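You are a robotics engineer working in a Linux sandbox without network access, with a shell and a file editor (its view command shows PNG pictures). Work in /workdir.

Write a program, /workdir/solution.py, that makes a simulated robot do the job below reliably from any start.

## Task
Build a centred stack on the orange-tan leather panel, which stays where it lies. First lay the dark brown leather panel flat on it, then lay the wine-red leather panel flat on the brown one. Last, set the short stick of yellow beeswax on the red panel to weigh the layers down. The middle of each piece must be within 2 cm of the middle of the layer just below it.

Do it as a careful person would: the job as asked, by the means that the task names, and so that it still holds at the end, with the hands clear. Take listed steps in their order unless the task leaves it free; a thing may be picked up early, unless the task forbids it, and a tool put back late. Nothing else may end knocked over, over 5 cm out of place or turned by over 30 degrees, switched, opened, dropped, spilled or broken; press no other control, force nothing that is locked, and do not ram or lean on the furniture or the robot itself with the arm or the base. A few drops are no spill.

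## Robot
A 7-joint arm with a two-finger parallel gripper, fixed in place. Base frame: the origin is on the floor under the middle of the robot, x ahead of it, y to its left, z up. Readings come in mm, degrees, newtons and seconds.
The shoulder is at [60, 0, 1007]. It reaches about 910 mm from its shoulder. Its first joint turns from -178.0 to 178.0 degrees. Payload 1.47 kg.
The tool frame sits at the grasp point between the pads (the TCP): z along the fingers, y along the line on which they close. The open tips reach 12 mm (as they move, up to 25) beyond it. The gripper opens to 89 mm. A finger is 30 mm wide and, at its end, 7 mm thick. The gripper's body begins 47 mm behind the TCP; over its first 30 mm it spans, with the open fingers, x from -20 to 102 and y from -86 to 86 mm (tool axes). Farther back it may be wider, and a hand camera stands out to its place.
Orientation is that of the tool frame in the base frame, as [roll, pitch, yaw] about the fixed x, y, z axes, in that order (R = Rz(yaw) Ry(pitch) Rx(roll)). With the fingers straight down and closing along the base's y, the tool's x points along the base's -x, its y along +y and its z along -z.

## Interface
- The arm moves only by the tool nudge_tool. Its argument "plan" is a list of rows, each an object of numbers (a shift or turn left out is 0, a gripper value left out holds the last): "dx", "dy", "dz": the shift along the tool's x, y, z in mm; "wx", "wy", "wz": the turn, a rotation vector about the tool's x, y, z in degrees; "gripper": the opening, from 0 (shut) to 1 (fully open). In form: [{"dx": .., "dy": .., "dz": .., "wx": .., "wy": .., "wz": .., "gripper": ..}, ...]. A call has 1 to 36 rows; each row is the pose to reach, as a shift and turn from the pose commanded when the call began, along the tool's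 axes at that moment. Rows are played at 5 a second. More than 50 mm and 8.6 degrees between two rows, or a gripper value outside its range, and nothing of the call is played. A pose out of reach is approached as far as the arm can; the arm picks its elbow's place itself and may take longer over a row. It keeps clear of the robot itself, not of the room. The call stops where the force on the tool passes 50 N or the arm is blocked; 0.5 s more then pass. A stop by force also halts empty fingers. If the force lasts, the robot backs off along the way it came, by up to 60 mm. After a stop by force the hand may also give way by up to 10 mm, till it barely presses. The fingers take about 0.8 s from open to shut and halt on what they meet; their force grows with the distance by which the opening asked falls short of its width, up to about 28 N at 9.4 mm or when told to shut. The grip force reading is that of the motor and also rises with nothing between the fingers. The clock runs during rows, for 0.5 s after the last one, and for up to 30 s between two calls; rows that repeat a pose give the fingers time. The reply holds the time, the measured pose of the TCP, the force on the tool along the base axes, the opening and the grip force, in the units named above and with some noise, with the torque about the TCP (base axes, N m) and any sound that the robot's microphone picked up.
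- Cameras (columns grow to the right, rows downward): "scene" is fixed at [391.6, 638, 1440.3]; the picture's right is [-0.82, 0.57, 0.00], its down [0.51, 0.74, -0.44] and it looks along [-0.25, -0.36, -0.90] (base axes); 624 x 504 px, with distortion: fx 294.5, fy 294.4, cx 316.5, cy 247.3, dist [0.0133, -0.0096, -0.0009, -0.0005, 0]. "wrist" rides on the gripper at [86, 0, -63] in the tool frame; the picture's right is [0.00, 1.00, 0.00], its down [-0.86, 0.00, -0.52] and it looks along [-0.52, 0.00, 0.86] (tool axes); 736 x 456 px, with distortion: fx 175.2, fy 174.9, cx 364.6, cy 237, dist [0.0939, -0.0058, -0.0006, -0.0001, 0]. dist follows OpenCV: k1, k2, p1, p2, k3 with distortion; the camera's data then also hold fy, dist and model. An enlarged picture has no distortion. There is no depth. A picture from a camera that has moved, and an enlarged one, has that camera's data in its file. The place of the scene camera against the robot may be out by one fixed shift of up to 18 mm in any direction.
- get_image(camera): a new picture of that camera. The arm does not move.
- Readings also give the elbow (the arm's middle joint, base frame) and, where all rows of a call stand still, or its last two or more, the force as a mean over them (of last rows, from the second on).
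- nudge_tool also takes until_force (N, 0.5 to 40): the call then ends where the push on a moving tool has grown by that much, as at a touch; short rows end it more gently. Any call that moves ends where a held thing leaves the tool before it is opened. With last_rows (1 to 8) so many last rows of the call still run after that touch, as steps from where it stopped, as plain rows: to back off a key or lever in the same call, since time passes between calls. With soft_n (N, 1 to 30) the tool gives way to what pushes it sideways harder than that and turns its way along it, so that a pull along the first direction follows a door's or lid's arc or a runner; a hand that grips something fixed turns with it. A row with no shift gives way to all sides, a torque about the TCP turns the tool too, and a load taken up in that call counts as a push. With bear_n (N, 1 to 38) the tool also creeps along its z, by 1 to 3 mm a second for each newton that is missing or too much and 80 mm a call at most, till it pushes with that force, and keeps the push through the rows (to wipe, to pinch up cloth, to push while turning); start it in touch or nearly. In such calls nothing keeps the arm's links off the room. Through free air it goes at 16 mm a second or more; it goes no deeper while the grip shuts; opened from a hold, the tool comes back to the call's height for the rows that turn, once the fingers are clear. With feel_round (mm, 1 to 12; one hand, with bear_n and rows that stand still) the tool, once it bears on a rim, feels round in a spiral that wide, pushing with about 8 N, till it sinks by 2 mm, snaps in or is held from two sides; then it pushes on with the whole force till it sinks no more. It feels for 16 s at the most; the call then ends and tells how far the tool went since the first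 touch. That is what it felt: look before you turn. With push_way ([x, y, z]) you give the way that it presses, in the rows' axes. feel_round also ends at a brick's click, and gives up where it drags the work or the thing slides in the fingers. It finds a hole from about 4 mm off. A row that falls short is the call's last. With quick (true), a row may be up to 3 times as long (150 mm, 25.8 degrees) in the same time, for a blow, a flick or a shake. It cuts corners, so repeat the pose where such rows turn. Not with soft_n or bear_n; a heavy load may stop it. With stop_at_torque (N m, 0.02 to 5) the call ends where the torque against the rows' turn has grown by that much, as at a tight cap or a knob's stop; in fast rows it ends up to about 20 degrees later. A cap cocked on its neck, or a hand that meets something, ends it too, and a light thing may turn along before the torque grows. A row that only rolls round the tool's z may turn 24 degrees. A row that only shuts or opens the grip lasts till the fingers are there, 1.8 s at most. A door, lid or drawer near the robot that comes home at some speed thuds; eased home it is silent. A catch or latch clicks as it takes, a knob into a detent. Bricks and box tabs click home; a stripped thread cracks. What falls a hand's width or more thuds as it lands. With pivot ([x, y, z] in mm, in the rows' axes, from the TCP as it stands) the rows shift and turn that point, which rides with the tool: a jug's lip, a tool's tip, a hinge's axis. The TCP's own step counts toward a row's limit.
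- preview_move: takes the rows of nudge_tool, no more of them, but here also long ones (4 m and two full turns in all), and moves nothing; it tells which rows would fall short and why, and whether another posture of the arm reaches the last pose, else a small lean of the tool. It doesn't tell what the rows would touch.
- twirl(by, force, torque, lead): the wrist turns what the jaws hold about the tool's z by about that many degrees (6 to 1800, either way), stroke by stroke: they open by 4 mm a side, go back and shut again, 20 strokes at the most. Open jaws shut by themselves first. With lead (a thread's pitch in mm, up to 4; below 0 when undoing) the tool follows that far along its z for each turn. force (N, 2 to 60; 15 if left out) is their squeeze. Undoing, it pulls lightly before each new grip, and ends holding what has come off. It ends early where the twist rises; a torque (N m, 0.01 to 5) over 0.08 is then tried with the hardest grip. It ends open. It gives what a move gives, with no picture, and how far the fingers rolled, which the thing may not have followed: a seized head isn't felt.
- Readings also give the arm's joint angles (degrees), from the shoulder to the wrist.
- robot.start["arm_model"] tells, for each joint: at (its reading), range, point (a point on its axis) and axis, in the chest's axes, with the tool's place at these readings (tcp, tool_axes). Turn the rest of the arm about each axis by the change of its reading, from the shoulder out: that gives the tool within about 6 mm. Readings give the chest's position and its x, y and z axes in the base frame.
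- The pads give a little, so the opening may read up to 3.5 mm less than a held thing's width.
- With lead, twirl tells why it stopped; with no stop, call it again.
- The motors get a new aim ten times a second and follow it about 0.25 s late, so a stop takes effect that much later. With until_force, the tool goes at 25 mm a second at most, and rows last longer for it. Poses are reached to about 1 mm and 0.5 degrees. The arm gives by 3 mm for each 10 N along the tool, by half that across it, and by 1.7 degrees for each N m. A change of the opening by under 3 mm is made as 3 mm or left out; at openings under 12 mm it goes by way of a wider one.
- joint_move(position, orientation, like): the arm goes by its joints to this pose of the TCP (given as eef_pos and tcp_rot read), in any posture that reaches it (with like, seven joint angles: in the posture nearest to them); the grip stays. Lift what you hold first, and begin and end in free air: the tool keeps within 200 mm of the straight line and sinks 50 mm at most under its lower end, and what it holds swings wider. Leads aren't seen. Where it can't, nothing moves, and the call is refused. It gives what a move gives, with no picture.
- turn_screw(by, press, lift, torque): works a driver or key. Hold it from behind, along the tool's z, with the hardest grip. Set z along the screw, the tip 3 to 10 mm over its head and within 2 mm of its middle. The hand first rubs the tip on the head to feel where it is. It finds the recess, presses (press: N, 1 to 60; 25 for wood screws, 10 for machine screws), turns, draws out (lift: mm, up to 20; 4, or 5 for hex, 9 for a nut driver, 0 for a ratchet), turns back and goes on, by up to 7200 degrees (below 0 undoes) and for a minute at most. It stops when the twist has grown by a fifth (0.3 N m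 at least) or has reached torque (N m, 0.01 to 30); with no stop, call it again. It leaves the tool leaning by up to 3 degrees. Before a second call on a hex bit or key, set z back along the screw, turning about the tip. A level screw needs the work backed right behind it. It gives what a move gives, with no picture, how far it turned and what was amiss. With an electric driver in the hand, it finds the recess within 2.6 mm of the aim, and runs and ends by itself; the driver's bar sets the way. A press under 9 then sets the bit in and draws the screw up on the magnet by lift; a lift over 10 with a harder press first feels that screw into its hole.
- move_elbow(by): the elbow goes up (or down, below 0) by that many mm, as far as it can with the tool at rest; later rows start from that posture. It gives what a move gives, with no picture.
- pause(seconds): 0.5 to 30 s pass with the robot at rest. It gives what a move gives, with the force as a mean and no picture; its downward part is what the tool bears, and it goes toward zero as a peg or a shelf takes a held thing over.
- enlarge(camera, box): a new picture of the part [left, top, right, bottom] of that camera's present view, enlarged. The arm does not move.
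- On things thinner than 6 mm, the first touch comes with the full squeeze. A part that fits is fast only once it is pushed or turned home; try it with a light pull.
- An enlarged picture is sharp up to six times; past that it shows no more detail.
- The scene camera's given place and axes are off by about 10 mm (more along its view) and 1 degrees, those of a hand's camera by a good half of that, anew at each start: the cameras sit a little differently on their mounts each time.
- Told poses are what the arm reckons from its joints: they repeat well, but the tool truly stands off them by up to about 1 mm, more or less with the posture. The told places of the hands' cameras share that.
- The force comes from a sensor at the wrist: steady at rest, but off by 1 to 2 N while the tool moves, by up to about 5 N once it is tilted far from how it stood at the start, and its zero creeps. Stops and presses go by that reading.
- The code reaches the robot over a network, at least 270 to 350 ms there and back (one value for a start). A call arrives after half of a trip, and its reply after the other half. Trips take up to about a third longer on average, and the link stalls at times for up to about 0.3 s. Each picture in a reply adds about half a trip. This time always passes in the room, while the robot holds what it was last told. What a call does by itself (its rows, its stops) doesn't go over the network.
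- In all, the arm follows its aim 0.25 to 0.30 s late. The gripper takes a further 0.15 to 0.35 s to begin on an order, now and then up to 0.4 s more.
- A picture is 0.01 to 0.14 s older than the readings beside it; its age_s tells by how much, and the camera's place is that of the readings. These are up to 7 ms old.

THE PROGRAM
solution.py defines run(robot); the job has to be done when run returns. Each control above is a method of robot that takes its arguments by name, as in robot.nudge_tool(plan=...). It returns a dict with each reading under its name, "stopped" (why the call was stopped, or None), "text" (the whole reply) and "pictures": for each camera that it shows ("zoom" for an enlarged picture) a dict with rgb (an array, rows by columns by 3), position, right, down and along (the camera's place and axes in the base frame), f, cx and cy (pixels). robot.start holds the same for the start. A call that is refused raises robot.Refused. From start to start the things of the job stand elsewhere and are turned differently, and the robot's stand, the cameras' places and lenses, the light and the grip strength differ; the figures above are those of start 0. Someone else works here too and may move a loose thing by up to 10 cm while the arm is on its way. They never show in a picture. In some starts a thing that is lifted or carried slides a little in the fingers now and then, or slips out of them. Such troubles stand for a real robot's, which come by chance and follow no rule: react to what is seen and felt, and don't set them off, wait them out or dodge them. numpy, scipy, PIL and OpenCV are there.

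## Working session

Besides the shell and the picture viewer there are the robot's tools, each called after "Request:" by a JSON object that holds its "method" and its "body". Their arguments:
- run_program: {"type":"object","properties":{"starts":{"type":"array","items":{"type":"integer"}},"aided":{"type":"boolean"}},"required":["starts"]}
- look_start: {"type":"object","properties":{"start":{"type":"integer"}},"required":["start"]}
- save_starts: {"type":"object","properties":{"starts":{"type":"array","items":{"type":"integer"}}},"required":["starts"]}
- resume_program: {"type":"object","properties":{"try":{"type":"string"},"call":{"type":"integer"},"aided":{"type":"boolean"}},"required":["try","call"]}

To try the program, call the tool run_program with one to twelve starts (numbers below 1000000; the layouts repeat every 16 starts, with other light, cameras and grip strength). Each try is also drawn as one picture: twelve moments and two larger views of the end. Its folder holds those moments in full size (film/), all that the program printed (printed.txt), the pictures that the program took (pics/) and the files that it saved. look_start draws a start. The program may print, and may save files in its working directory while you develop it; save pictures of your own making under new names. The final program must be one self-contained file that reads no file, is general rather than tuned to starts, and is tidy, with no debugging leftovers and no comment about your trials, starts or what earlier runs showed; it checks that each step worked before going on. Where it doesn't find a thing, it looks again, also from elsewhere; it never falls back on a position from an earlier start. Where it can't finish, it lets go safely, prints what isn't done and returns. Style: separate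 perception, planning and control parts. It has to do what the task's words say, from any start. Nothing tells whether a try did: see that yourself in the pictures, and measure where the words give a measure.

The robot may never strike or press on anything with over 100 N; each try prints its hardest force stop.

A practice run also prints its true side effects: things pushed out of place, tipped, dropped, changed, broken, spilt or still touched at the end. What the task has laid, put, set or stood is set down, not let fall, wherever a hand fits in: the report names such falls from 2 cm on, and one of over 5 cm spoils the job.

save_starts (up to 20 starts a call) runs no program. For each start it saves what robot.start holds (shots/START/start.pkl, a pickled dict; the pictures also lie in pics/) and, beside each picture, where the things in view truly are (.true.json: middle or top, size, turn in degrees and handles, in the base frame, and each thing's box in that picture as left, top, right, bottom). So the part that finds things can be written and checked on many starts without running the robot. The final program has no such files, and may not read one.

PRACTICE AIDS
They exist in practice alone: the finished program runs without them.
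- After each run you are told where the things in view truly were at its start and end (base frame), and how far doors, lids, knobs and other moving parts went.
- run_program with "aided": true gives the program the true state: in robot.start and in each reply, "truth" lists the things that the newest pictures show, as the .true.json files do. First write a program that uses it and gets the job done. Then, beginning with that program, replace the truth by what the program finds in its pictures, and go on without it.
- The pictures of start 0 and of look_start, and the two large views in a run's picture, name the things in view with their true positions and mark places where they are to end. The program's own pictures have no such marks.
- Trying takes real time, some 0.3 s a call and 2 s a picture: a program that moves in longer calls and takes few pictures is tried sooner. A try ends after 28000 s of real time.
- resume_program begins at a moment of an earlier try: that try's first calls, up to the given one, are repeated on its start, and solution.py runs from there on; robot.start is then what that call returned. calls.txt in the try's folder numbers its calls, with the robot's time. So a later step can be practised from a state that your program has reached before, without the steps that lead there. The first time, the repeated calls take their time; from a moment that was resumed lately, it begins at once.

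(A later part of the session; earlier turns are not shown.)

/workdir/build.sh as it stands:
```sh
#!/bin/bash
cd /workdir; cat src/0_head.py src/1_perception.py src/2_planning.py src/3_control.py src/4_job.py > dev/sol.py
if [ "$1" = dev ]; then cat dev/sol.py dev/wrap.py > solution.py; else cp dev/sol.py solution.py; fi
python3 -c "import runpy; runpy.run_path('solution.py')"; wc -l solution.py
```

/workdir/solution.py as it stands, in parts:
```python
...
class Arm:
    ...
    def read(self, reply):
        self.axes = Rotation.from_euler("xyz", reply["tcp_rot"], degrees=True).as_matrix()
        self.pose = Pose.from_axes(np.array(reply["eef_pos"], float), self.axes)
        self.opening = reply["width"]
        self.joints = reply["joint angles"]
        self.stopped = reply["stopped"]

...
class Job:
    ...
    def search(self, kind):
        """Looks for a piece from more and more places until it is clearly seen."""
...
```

```bash
cd /workdir && cat src/1_perception.py
```

```text
# ======================================================================================
# Perception
# ======================================================================================

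def ramp(values, at, width):
    return np.clip((values - at) / width + 0.5, 0, 1)


def cloth_colour(rgb):
    """The colour of the white table cloth: the brightest large, nearly grey area."""
    pixels = cv2.resize(rgb, None, fx=0.25, fy=0.25, interpolation=cv2.INTER_AREA).reshape(-1, 3)
    greyish = pixels[np.ptp(pixels, axis=1) < 0.3 * pixels.max(axis=1)]
    if len(greyish) < 50:
        greyish = pixels
    light = greyish.sum(axis=1)
    return np.maximum(np.median(greyish[light >= 0.8 * np.percentile(light, 96)], axis=0), 1.0)


class View:
    """One white-balanced picture with its camera and, for the hand camera, the hand in it."""

    def __init__(self, picture, hand=None, opening=None, mount=np.zeros(6)):
        rgb = cv2.GaussianBlur(picture["rgb"].astype(np.float32), (0, 0), 0.7)
        hsv = cv2.cvtColor((rgb / cloth_colour(rgb)).astype(np.float32), cv2.COLOR_RGB2HSV)
        self.hue, self.saturation, self.brightness = wrap(hsv[..., 0]), hsv[..., 1], hsv[..., 2]
        self.lens = np.array([[picture["f"], 0, picture["cx"]],
                              [0, picture.get("fy", picture["f"]), picture["cy"]], [0, 0, 1.0]])
        self.distortion = np.array(picture.get("dist", np.zeros(5)), float)
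        self.told_origin = np.array(picture["position"], float)
        self.told_axes = np.column_stack([picture[key] for key in ("right", "down", "along")])
        self.hand, self.opening = hand, opening
        self.set_mount(mount)

    def camera(self, mount):
        """The camera's origin and axes when it sits off its told place by mount (shift, turn)."""
        turn = Rotation.from_rotvec(mount[3:], degrees=True).as_matrix()
        return self.told_origin + self.told_axes @ mount[:3], self.told_axes @ turn

    def set_mount(self, mount):
        self.origin, self.axes = self.camera(mount)
        parts = [] if self.hand is None else hand_parts(self.opening)
        hand = self.silhouette([self.hand.position + part @ self.hand.axes.T for part in parts])
        self.open_sight = 1 - cv2.dilate(hand, np.ones((9, 9), np.uint8))

    def project(self, points):
        local = ((points - self.origin) @ self.axes).astype(np.float32)
        depth = np.maximum(local[..., 2], 1e-3)
        x, y = np.clip(local[..., 0] / depth, -2.5, 2.5), np.clip(local[..., 1] / depth, -2.5, 2.5)
        k1, k2, p1, p2, _ = self.distortion.astype(np.float32)
        r2 = x * x + y * y
        bulge = 1 + np.minimum(r2, 5) * (k1 + k2 * np.minimum(r2, 5))
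        u = self.lens[0, 2] + self.lens[0, 0] * (x * bulge + 2 * p1 * x * y + p2 * (r2 + 2 * x * x))
        v = self.lens[1, 2] + self.lens[1, 1] * (y * bulge + 2 * p2 * x * y + p1 * (r2 + 2 * y * y))
        return u.astype(np.float32), v.astype(np.float32)

    def sample(self, points, *images):
        """The images' values where the points (rows by columns by 3) show; 0 outside the picture."""
        u, v = self.project(points)
        return [cv2.remap(image.astype(np.float32), u, v, cv2.INTER_LINEAR) for image in images]

    def silhouette(self, bodies):
        """Mask of the pixels that the convex bodies, each given by its corners, cover."""
        mask = np.zeros(self.hue.shape, np.uint8)
        for corners in bodies:
            corners = corners[(corners - self.origin) @ self.axes[:, 2] > 5]
            if len(corners) >= 3:
                outline = cv2.convexHull(np.column_stack(self.project(corners)))
                cv2.fillConvexPoly(mask, np.round(outline).astype(np.int32), 1)
        return mask

    def sight(self, in_front):
        """Mask of the pixels that neither the hand nor the given pieces cover."""
        return self.open_sight * (1 - self.silhouette([piece.corners(2.5) for piece in in_front]))

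    def hue_match(self, kind):
        return ramp(self.hue, kind.hue[0], 3) * ramp(-self.hue, -kind.hue[1], 3)

    def evidence(self, kind):
        """For each pixel 1 if it has the kind's colour, -1 if not, and 0 if it can't be told."""
        match = (self.hue_match(kind) * ramp(self.saturation, kind.saturation, 0.1)
                 * ramp(self.brightness, kind.brightness[0], 0.05)
                 * ramp(-self.brightness, -kind.brightness[1], 0.1))
        against = ramp(self.brightness, 0.08, 0.04)
        if not kind.flat:
            glare = ramp(self.brightness, 0.9, 0.1)
            shaded_side = (np.abs(self.hue - 35) < 12) & (self.saturation > 0.45)
            against = against * (1 - 0.9 * glare) * ~shaded_side
        return match - (1 - match) * against

    def unevenness(self):
        """For each pixel the contrast in its close neighbourhood."""
        light, window = cv2.GaussianBlur(self.brightness, (0, 0), 0.8), np.ones((5, 5), np.uint8)
        return 1 - cv2.erode(light, window) / (cv2.dilate(light, window) + 1e-3)

    def bare(self):
        """Mask of the pixels that show the cloth, which is light, grey and even."""
        grey = (self.saturation < 0.18) & (self.brightness > 0.45)
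        core = (grey & (self.unevenness() < 0.16)).astype(np.uint8)
        core = cv2.morphologyEx(core, cv2.MORPH_OPEN, np.ones((5, 5), np.uint8))
        return grey & (cv2.dilate(core, np.ones((9, 9), np.uint8)) > 0)

    def wooden(self):
        """Mask of the pixels with the colour of the wooden tools, which are what stands tall."""
        wood = (self.hue > 14) & (self.hue < 42) & (self.saturation > 0.22) & (self.brightness > 0.1)
        return cv2.morphologyEx(wood.astype(np.uint8), cv2.MORPH_CLOSE, np.ones((5, 5), np.uint8))


def level_grid(centre, radius, step, z):
    """Points of a level square grid; rows go with y and columns with x."""
    ticks = np.arange(-radius, radius + step / 2, step)
    x, y = np.meshgrid(centre[0] + ticks, centre[1] + ticks)
    return np.dstack([x, y, np.full_like(x, z)])


@dataclass(eq=False)
class Sighting:
    """A piece as fitted in one view."""
    piece: Piece
    view: View
    shown: float          # the share of its outline's area that shows its colour
    contradicted: float   # the share that is in sight but shows another colour
    edges: np.ndarray     # measured points on its edges
    sides: np.ndarray     # the side (0 to 3) of each of these

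    @property
    def score(self):
        return self.shown - self.contradicted

    @property
    def pinned(self):
        """Whether edges of both directions were seen, so that the whole pose is measured."""
        return min(np.sum(self.sides % 2 == 0), np.sum(self.sides % 2 == 1)) >= 4

    @property
    def strong(self):
        return self.pinned and self.score > 0.55 and self.contradicted < 0.15


def edge_errors(piece, points, sides):
    """How far the points lie outside the sides that they belong to (side 0 faces along yaw)."""
    normals = np.radians(piece.yaw + 90.0 * sides)
    offset = points - piece.base
    half = np.where(sides % 2 == 0, piece.kind.length, piece.kind.width) / 2
    return offset[:, 0] * np.cos(normals) + offset[:, 1] * np.sin(normals) - half


def best_outline(view, kind, evidence, near, z):
    """The pose near a point whose silhouette covers the most evidence for the kind."""
    step, size = (2.0, 40) if kind.flat else (1.0, 62)
    level = z + kind.height / 2
    grid = level_grid(near, (2 * size + 4) * step, step, level)
    flat_evidence, = view.sample(grid, evidence)
    best = (-np.inf, None)
    for yaw in range(0, 180, 4):
        corners = Piece(kind, np.array([near[0], near[1], z]), yaw).corners()
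        if kind.flat:
            corners[:, 2] = level
        rays = corners - view.origin
        shadow = view.origin + rays * (level - view.origin[2]) / rays[:, 2:]
        outline = cv2.convexHull(((shadow[:, :2] - near[:2]) / step + size).astype(np.float32))
        stencil = np.zeros((2 * size + 1, 2 * size + 1), np.float32)
        cv2.fillConvexPoly(stencil, np.round(outline * 16).astype(np.int32), 1.0, shift=4)
        _, score, _, (column, row) = cv2.minMaxLoc(cv2.matchTemplate(flat_evidence, stencil, cv2.TM_CCORR))
        if score > best[0]:
            x, y, _ = grid[row + size, column + size]
            best = (score, Piece(kind, np.array([x, y, z]), float(yaw)))
    return best[1]


def measure_edges(view, piece, tint, sight, depth):
    """Points where the piece's tint ends, sought up to depth to either side of its outline."""
    kind, points, sides = piece.kind, [], []
    across = np.arange(-depth - 2, depth + 2.01, 0.25)
    for side in range(4):
        normal, tangent = heading(piece.yaw + 90 * side), heading(piece.yaw + 90 * side + 90)
        out, span = (kind.length, kind.width) if side % 2 == 0 else (kind.width, kind.length)
        middle = piece.base + normal * out / 2
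        if kind.flat or (view.origin - middle) @ normal < 0:
            middle = middle + UP * kind.height
        inset = 9 if kind.flat else 5
        stations = middle + np.arange(inset - span / 2, span / 2 - inset + 0.1, 2.0)[:, None] * tangent
        profiles, seen = view.sample(stations[:, None] + across[:, None] * normal, tint, sight)
        for station, profile, clear in zip(stations, profiles, seen.min(axis=1) > 0.99):
            inside = profile[:8].mean() if kind.flat else profile.max()
            above = np.flatnonzero(profile > inside / 2)
            if clear and inside > 0.03 and above[-1] < len(across) - 5:
                last = above[-1]
                share = (profile[last] - inside / 2) / (profile[last] - profile[last + 1])
                points.append(station + (across[last] + 0.25 * share) * normal)
                sides.append(side)
    return np.array(points).reshape(-1, 3), np.array(sides, int)


def fit_edges(piece, points, sides):
    """The piece shifted and turned onto the edge points; blur may move all edges alike."""
    def posed(x):
        return replace(piece, base=piece.base + [x[0], x[1], 0], yaw=piece.yaw + x[2])

    def errors(x):
        return np.concatenate([edge_errors(posed(x), points, sides) - x[3], x * [0.05, 0.05, 0.05, 0.5]])

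    return posed(least_squares(errors, np.zeros(4), loss="soft_l1", f_scale=0.5).x)


def shares(view, piece, evidence):
    """The shares of the piece's top that speak for it and against it."""
    inside, = view.sample(piece.grid(2.0, -2.0, piece.kind.height)[None], evidence)
    return float(np.mean(inside > 0.2)), float(np.mean(inside < -0.2))


def find(view, kind, z, around, radius, in_front=(), expected=None):
    """The best sighting of a kind lying at height z within radius of a point, or None.

    Where the view leaves the pose open, the expected one is preferred.
    """
    sight = view.sight(in_front)
    evidence = view.evidence(kind) * sight
    tint = view.hue_match(kind) * np.minimum(view.saturation * view.brightness, 1.0 if kind.flat else 0.4)

    def fitted(piece):
        for depth in (6.0, 3.0):
            points, sides = measure_edges(view, piece, tint, sight, depth)
            piece = fit_edges(piece, points, sides)
        return Sighting(piece, view, *shares(view, piece, evidence), points, sides)

    grid = level_grid(around, radius, 3.0, z + kind.height)
    coloured = cv2.morphologyEx((view.sample(grid, evidence)[0] > 0.2).astype(np.uint8), cv2.MORPH_OPEN,
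                                np.ones((2, 2), np.uint8))
    _, _, stats, middles = cv2.connectedComponentsWithStats(coloured)
    areas = stats[1:, cv2.CC_STAT_AREA] * 9.0 / (kind.length * kind.width)
    ranked = []
    for patch in [i for i in np.argsort(-areas) if 0.04 < areas[i] < 3.5][:4]:
        column, row = np.round(middles[patch + 1]).astype(int)
        ranked.append((1.0, fitted(best_outline(view, kind, evidence, grid[row, column], z))))
    if expected is not None:
        ranked.append((1.1, fitted(expected)))
    ranked = [(favour * s.score, s) for favour, s in ranked
              if s.shown > 0.04 and s.contradicted < 0.3 * s.shown and spill(view, s.piece, evidence) < 0.3]
    return max(ranked, key=lambda entry: entry[0])[1] if ranked else None


def is_missing(view, piece, in_front=()):
    """Whether the view shows that the piece is not where it is thought to be."""
    shown, contradicted = shares(view, piece, view.evidence(piece.kind) * view.sight(in_front))
    in_sight, _ = shares(view, piece, view.sight(in_front))
    if piece.kind.flat:
        return contradicted > 0.06 + 0.5 * shown
    return in_sight > 0.5 and shown < 0.03


def spill(view, piece, evidence):
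    """The share of a band round the piece's silhouette that has its colour too."""
    band = view.silhouette([piece.corners(14)]) > view.silhouette([piece.corners(5)])
    return float(np.mean(evidence[band] > 0.2)) if band.any() else 1.0


def calibrate(sightings):
    """How the hand camera sits off its told place, from panels that several views show."""
    groups = []
    for sighting in sightings:
        same = [g for g in groups if g[0].piece.kind == sighting.piece.kind
                and gap(g[0].piece.base, sighting.piece.base) < 22]
        if same:
            same[0].append(sighting)
        else:
            groups.append([sighting])

    def errors(x):
        found = [x[:7] / [12, 12, 12, 1.2, 1.2, 1.2, 2]]
        for group, (dx, dy, turn) in zip(groups, x[7:].reshape(-1, 3)):
            first = group[0].piece
            for s in group:
                origin, axes = s.view.camera(x[:6])
                rays = (s.edges - s.view.origin) @ s.view.axes @ axes.T
                points = origin + rays * (s.piece.top - origin[2]) / rays[:, 2:]
                yaw = s.piece.yaw + wrap(first.yaw + turn - s.piece.yaw, 180)
                posed = Piece(first.kind, first.base + [dx, dy, 0], yaw)
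                found.append(edge_errors(posed, points, s.sides) - x[6])
        return np.concatenate(found)

    x = np.zeros(7 + 3 * len(groups))
    for loss in ("soft_l1", "cauchy"):
        x = least_squares(errors, x, loss=loss, f_scale=0.7, x_scale="jac").x
    return x[:6], float(np.median(np.abs(errors(x))))


def most_seen(sightings):
    """Of sightings of one kind from several views, the best one at the place with the most support."""
    def support(sighting):
        return sum(s.score for s in sightings if gap(s.piece.base, sighting.piece.base) < 25), sighting.score

    return max(sightings, key=support, default=None)


class Clutter:
    """Heights over the table of all that is not a piece, carved from views from several sides."""
    RADIUS, STEP = 440.0, 2.0
    LOW = 8.0   # the height given to whatever is neither bare cloth nor a tall tool

    def __init__(self, views, pieces, centre, table):
        self.corner = centre[:2] - self.RADIUS
        grid = level_grid(centre, self.RADIUS, self.STEP, table)
        covers = [view.silhouette([piece.corners(3.0) for piece in pieces]) for view in views]
        seen_in, bare_in, uneven_in = np.sum([
            view.sample(grid, *(view.open_sight * image for image in (1, view.bare() | cover, view.unevenness())))
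            for view, cover in zip(views, covers)], axis=0)
        self.unevenness = cv2.blur((uneven_in + 0.01) / (seen_in + 0.01), (15, 15))
        bare = (bare_in > np.maximum(0.3 * seen_in, 0.5)).astype(np.uint8)
        bare = cv2.morphologyEx(bare, cv2.MORPH_CLOSE, np.ones((3, 3), np.uint8)) > 0
        top = self.table_top(bare)
        self.from_edge = cv2.distanceTransform(top.astype(np.uint8), cv2.DIST_L2, 5) * self.STEP
        woods = [view.wooden() * (1 - cover) for view, cover in zip(views, covers)]
        tall = self.carve(views, woods, grid, top & ~bare)
        self.heights = np.maximum(tall, np.where(bare, 0, self.LOW)).astype(np.float32)
        self.grown = {}
        self.tools = []
        count, labels = cv2.connectedComponents((tall > 0).astype(np.uint8))
        for cells in (labels == label for label in range(1, count)):
            rim = cv2.convexHull(grid[cells][:, :2].astype(np.float32))[:, 0]
            self.tools.append(np.array([[x, y, table + z] for x, y in rim for z in (0, tall[cells].max())]))

    @staticmethod
    def table_top(bare):
        """Mask of the table: the convex outline of the largest bare area."""
        solid = cv2.morphologyEx(bare.astype(np.uint8), cv2.MORPH_OPEN, np.ones((5, 5), np.uint8))
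        patches, _ = cv2.findContours(solid, cv2.RETR_EXTERNAL, cv2.CHAIN_APPROX_SIMPLE)
        top = np.zeros(bare.shape, np.uint8)
        if patches:
            cv2.fillConvexPoly(top, cv2.convexHull(max(patches, key=cv2.contourArea)), 1)
        return top > 0

    @staticmethod
    def carve(views, woods, grid, footing):
        """Heights of the columns that rise from the footing and look wooden in the views."""
        tall = np.zeros(footing.shape, np.float32)
        kernel = np.ones((3, 3), np.uint8)
        standing = footing.astype(np.uint8)
        for height in np.arange(20.0, 110.0, 5.0):
            votes, vetoes = np.zeros_like(tall), np.zeros_like(tall)
            for view, wood in zip(views, woods):
                is_wood, seen = view.sample(grid + UP * height, wood, view.open_sight)
                votes += (seen > 0.5) & (is_wood > 0.3)
                vetoes += (seen > 0.5) & (is_wood <= 0.3)
            solid = ((votes >= 2) & (vetoes <= votes / 5)).astype(np.uint8) & cv2.dilate(standing, kernel)
            solid = cv2.morphologyEx(solid, cv2.MORPH_OPEN, kernel)
            tall[solid > 0] = height + 4
            standing = standing | solid if height < 30 else solid
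            if not standing.any():
                break
        return tall

    def cells(self, points):
        cells = np.round((points[..., :2] - self.corner) / self.STEP).astype(int)
        cells = np.clip(cells, 0, len(self.heights) - 1)
        return cells[..., 1], cells[..., 0]

    def well_on_table(self, points):
        return self.from_edge[self.cells(points)] > 30

    def height(self, points, margin=0.0):
        """The greatest height over the table within margin of each point."""
        if margin not in self.grown:
            size = 2 * int(round(margin / self.STEP)) + 1
            self.grown[margin] = cv2.dilate(self.heights, cv2.getStructuringElement(cv2.MORPH_ELLIPSE, (size, size)))
        return self.grown[margin][self.cells(points)]

    def is_outdated(self, view, pieces, around):
        """Whether the view shows a wooden tool, near the given point, where the map has bare cloth."""
        known = view.silhouette(self.tools + [piece.corners(6.0) for piece in pieces])
        fresh = view.wooden() * (view.brightness > 0.4) * (view.saturation > 0.3) * view.open_sight
        fresh = fresh * (1 - cv2.dilate(known, np.ones((15, 15), np.uint8)))
        grid = level_grid(around, 200.0, self.STEP, around[2])
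        found = ((view.sample(grid, fresh)[0] > 0.5) & self.well_on_table(grid)
                 & (self.height(grid) == 0)).astype(np.uint8)
        return bool(cv2.erode(found, np.ones((8, 8), np.uint8)).any())


class Scene:
    """What is known of the table: its height, the clutter and the pieces."""

    def __init__(self):
        self.table = USUAL_TABLE_HEIGHT
        self.mount = np.zeros(6)
        self.clutter = None
        self.pieces = {}   # by kind, in the order in which they were laid: later ones lie on top

    def others(self, kind):
        return [piece for piece in self.pieces.values() if piece.kind != kind]

    def laid_after(self, kind):
        order = list(self.pieces)
        return [self.pieces[later] for later in order[order.index(kind) + 1:]]

    def lying_on(self, kind):
        """The pieces that lie, wholly or partly, on the given one."""
        below = self.pieces[kind]
        return [piece for piece in self.laid_after(kind) if np.any(below.outside_by(piece.grid(4.0)) < -3)]

    def lying_under(self, kind):
        return [piece for piece in self.others(kind) if self.pieces[kind] in self.lying_on(piece.kind)]

    def settled(self, piece):
        """The piece at the height of what lies under its middle."""
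        later = self.laid_after(piece.kind) if piece.kind in self.pieces else []
        under = [other.top for other in self.others(piece.kind)
                 if other not in later and other.kind.flat and other.outside_by(piece.base) < -4]
        return piece.at_height(max(under, default=self.table))

    def note(self, piece):
        self.pieces[piece.kind] = self.settled(piece)

    def lay(self, piece):
        self.pieces.pop(piece.kind, None)
        self.note(piece)

    def in_front_of(self, kind, held=None):
        covers = [piece for piece in self.others(kind) if not piece.kind.flat] + self.lying_on(kind)
        return covers + ([] if held is None else [held])

    def track(self, view, kind, held=None, radius=200.0):
        """A sighting of a known piece at or near its last place, or None."""
        last = self.pieces[kind]
        return find(view, kind, last.base[2], last.base, radius, self.in_front_of(kind, held), last)

    def has_moved(self, view, kind, held=None, by=6.0):
        """Whether a view that may show only a part of the piece speaks against its last place."""
        last, sighting = self.pieces[kind], self.track(view, kind, held)
        if sighting is None:
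            return is_missing(view, last, self.in_front_of(kind, held))
        return gap(sighting.piece.base, last.base) > by or abs(wrap(sighting.piece.yaw - last.yaw, 180)) > by

    def height(self, points, margin, without, low_clutter=True):
        """The greatest height within margin of each point, leaving out the kinds given."""
        clutter = self.clutter.height(points, margin)
        height = self.table + (clutter if low_clutter else clutter * (clutter > Clutter.LOW))
        for piece in self.pieces.values():
            if piece.kind not in without:
                height = np.where(piece.outside_by(points) < margin, np.maximum(height, piece.top), height)
        return height
```

Request:
{"method": "run_program", "body": {"starts": [0,5]}}

```text
start 0: the program ran to its end; ended at 209 s after 96 calls; force stops 0; side effects: none; picture: runs/027_start0/film.png
truly, at the start (base frame, mm): stiff leather panel middle [496.0, 363.0, 761.0], turned 176.0 degrees; stiff leather panel middle [607.0, 440.0, 761.0], turned -106.0 degrees; stiff leather panel middle [669.0, 235.0, 761.0], turned -175.0 degrees; beeswax block middle [382.0, 441.0, 770.0], turned -8.0 degrees; felt dauber middle [385.0, 362.0, 787.0], turned 180.0 degrees; nail brush middle [385.0, 232.0, 777.0], turned -90.0 degrees
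truly, at the end (base frame, mm): stiff leather panel middle [607.0, 442.0, 764.0], turned 74.0 degrees; stiff leather panel middle [607.0, 440.0, 761.0], turned -106.0 degrees; stiff leather panel middle [608.0, 441.0, 767.0], turned 74.0 degrees; beeswax block middle [610.0, 442.0, 779.0], turned -15.0 degrees; zip tape middle [759.0, 391.0, 762.0], turned to 0.0 degrees (shut 0.0, open 100.0); zip slider middle [759.0, 388.0, 762.0], slid to -0.0 (shut 0.0, open 312.0); stiff leather panel middle [585.0, 282.0, 761.0], turned 178.0 degrees; zip pull middle [759.0, 376.0, 765.0], turned to -0.0 degrees (shut 0.0, open 165.0); zip tape middle [791.0, 414.0, 764.0], turned to 0.0 degrees (shut 0.0, open 100.0); zip tape middle [756.0, 330.0, 761.0], turned to 0.0 degrees (shut 0.0, open 100.0); zip tape middle [789.0, 346.0, 763.0], turned to -0.0 degrees (shut 0.0, open 100.0); zip pull middle [814.0, 434.0, 765.0], turned to -0.0 degrees (shut 0.0, open 165.0); zip slider middle [813.0, 424.0, 762.0], slid to -0.0 (shut 0.0, open 364.0); zip tape middle [815.0, 409.0, 763.0], turned to -0.0 degrees (shut 0.0, open 100.0); zip tape middle [749.0, 271.0, 762.0], turned to -0.0 degrees (shut 0.0, open 100.0); zip tape middle [811.0, 349.0, 762.0], turned to 0.0 degrees (shut 0.0, open 100.0)
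truly, parts that move: zip pull turns from 0 (shut) to 165 (open) degrees: -0 at the start, -0 to -0 on the way, -0 at the end; zip tape turns from 0 (shut) to 100 (open) degrees: 0 at the start, 0 to 0 on the way, 0 at the end; zip slider slides from 0 (shut) to 312 (open) mm: -0 at the start, -0 to -0 on the way, -0 at the end; zip tape turns from 0 (shut) to 100 (open) degrees: 0 at the start, 0 to 0 on the way, 0 at the end; zip tape turns from 0 (shut) to 100 (open) degrees: -0 at the start, -0 to -0 on the way, -0 at the end; zip tape turns from 0 (shut) to 100 (open) degrees: 0 at the start, 0 to 0 on the way, 0 at the end; zip tape turns from 0 (shut) to 100 (open) degrees: -0 at the start, -0 to -0 on the way, -0 at the end; zip tape turns from 0 (shut) to 100 (open) degrees: 0 at the start, 0 to 0 on the way, 0 at the end
90 True [ 60. 580. 961.] [ 84.  15.   6. 101.  -2.  53.   2.] None
45 True [471. 410. 959.] [ 40.  15.   6. 101.  -2.  53.   1.] None
135 True [-350.  409.  959.] [ 84.  26.  61. 100. -28.  58.  18.] None
0 True [640.   0. 959.] [ -6.  14.   6. 101.  -2.  52.   1.] None
-45 True [ 468. -411.  960.] [-38.  14.  -8. 101.   3.  52.  -2.] None
-90 True [  59. -580.  960.] [-88.  14.  -3. 101.   1.  52.  -1.] None
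-135 True [-351. -409.  961.] [-132.   14.   -4.  101.    2.   53.   -1.] None
90 True [ 60. 580. 959.] [ 88.  14.   2. 101.  -1.  52.   1.] None
-135 True [-350. -410.  960.] [-131.   14.   -4.  101.    1.   53.   -1.] None
135 True [-350.  411.  958.] [ 82.  29.  64.  99. -32.  59.  20.] None
unbuilt ()

start 5: the program ran to its end; ended at 241 s after 114 calls; force stops 0; side effects: none; picture: runs/027_start5/film.png
truly, at the start (base frame, mm): stiff leather panel middle [525.0, 219.0, 761.0], turned 176.0 degrees; stiff leather panel middle [464.0, 364.0, 761.0], turned 80.0 degrees; stiff leather panel middle [438.0, 98.0, 761.0], turned -175.0 degrees; beeswax block middle [311.0, 406.0, 770.0], turned -78.0 degrees; empty bobbin middle [450.0, -48.0, 766.0], turned -100.0 degrees; empty bobbin middle [500.0, -48.0, 766.0], turned -140.0 degrees; nail brush middle [335.0, 32.0, 777.0], turned -90.0 degrees; stiff leather panel middle [535.0, 82.0, 761.0], turned 178.0 degrees; empty bobbin middle [550.0, -48.0, 766.0], turned 180.0 degrees; felt dauber middle [335.0, 162.0, 787.0], turned 180.0 degrees; job card middle [482.0, -147.0, 761.0], turned -176.0 degrees; zip tape middle [675.0, 30.0, 763.0], turned to -0.0 degrees (shut 0.0, open 100.0); zip tape middle [680.0, 95.0, 762.0], turned to -0.0 degrees (shut 0.0, open 100.0); zip tape middle [710.0, 50.0, 762.0], turned to 0.0 degrees (shut 0.0, open 100.0); zip tape middle [685.0, 153.0, 762.0], turned to 0.0 degrees (shut 0.0, open 100.0); gold-toothed zip middle [713.0, 118.0, 762.0], turned 180.0 degrees
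truly, at the end (base frame, mm): stiff leather panel middle [464.0, 364.0, 764.0], turned 80.0 degrees; stiff leather panel middle [464.0, 364.0, 761.0], turned 80.0 degrees; stiff leather panel middle [464.0, 364.0, 767.0], turned -100.0 degrees; beeswax block middle [464.0, 364.0, 779.0], turned -12.0 degrees; felt dauber middle [335.0, 162.0, 787.0], turned 180.0 degrees; zip pull middle [709.0, 376.0, 765.0], turned to -0.0 degrees (shut 0.0, open 165.0); zip tape middle [706.0, 330.0, 761.0], turned to 0.0 degrees (shut 0.0, open 100.0); zip slider middle [709.0, 388.0, 762.0], slid to -0.0 (shut 0.0, open 312.0); zip tape middle [709.0, 391.0, 762.0], turned to 0.0 degrees (shut 0.0, open 100.0); zip tape middle [699.0, 271.0, 762.0], turned to -0.0 degrees (shut 0.0, open 100.0); two-way coil zip middle [690.0, 213.0, 764.0], turned 180.0 degrees; zip tape middle [739.0, 346.0, 763.0], turned to -0.0 degrees (shut 0.0, open 100.0); zip tape middle [741.0, 414.0, 764.0], turned to 0.0 degrees (shut 0.0, open 100.0); fine metal zip middle [739.0, 282.0, 764.0], turned -180.0 degrees; stiff leather panel middle [535.0, 82.0, 761.0], turned 178.0 degrees; zip tape middle [761.0, 349.0, 762.0], turned to 0.0 degrees (shut 0.0, open 100.0)
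truly, parts that move: zip tape turns from 0 (shut) to 100 (open) degrees: -0 at the start, -0 to -0 on the way, -0 at the end; zip tape turns from 0 (shut) to 100 (open) degrees: -0 at the start, -0 to -0 on the way, -0 at the end; zip tape turns from 0 (shut) to 100 (open) degrees: 0 at the start, 0 to 0 on the way, 0 at the end; zip tape turns from 0 (shut) to 100 (open) degrees: 0 at the start, 0 to 0 on the way, 0 at the end; zip tape turns from 0 (shut) to 100 (open) degrees: 0 at the start, 0 to 0 on the way, 0 at the end; zip tape turns from 0 (shut) to 100 (open) degrees: 0.2 at the start, 0.2 to 0.2 on the way, 0.2 at the end; zip tape turns from 0 (shut) to 100 (open) degrees: 0.1 at the start, 0.1 to 0.1 on the way, 0.1 at the end; zip tape turns from 0 (shut) to 100 (open) degrees: -0.3 at the start, -0.3 to -0.3 on the way, -0.3 at the end
0 True [640.   0. 960.] [ -5.  14.   6. 101.  -2.  52.   1.] None
45 True [471. 409. 960.] [ 40.  15.   6. 101.  -2.  53.   1.] None
-45 True [ 469. -410.  960.] [-39.  14.  -7. 101.   3.  52.  -2.] None
90 True [ 60. 580. 960.] [ 88.  14.   3. 101.  -1.  53.   1.] None
-90 True [  60. -579.  960.] [-88.  14.  -2. 101.   1.  53.  -0.] None
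135 True [-349.  410.  959.] [ 82.  27.  63. 100. -30.  58.  19.] None
-135 True [-349. -411.  960.] [-131.   14.   -4.  101.    1.   53.   -1.] None
0 True [640.  -1. 960.] [ -6.  15.   7. 101.  -2.  53.   2.] None
-135 True [-350. -409.  960.] [-132.   14.   -4.  101.    1.   52.   -1.] None
-45 True [ 470. -409.  960.] [-39.  14.  -6. 101.   2.  53.  -1.] None
unbuilt ()
```

```bash
cd /workdir && ./build.sh && awk 'length>120{print FILENAME": "FNR}' solution.py; python3 -m pyflakes solution.py 2>/dev/null; python3 - <<'EOF'
import ast,re,collections
src=open('/workdir/solution.py').read()
t=ast.parse(src)
names=[]
for n in ast.walk(t):
    if isinstance(n,(ast.FunctionDef,ast.ClassDef)): names.append(n.name)
    if isinstance(n,ast.Assign):
        for x in n.targets:
            for y in ast.walk(x):
                if isinstance(y,ast.Name): names.append(y.id)
                if isinstance(y,ast.Attribute): names.append(y.attr)
for n in sorted(set(names)):
    if len(re.findall(r'\b'+n+r'\b',src))<2: print('unused',n)
print([l for l in src.split('\n') if re.search(r'open\(|pickle|truth|debug|print',l)])
EOF
cp solution.py dev/final_v2.py; md5sum solution.py
```

```text
1436 solution.py
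unused run
['            print(f"Stopped: {reason}.")', '        print("Not done: laying the " + ", the ".join(kind.name for kind in unbuilt) + ".")', '        print(f"The {kind.name} lies {gap(pieces[kind].base, pieces[below].base):.0f} mm "']
958118418a6d45b8ef84d2b59a282bde  solution.py
```

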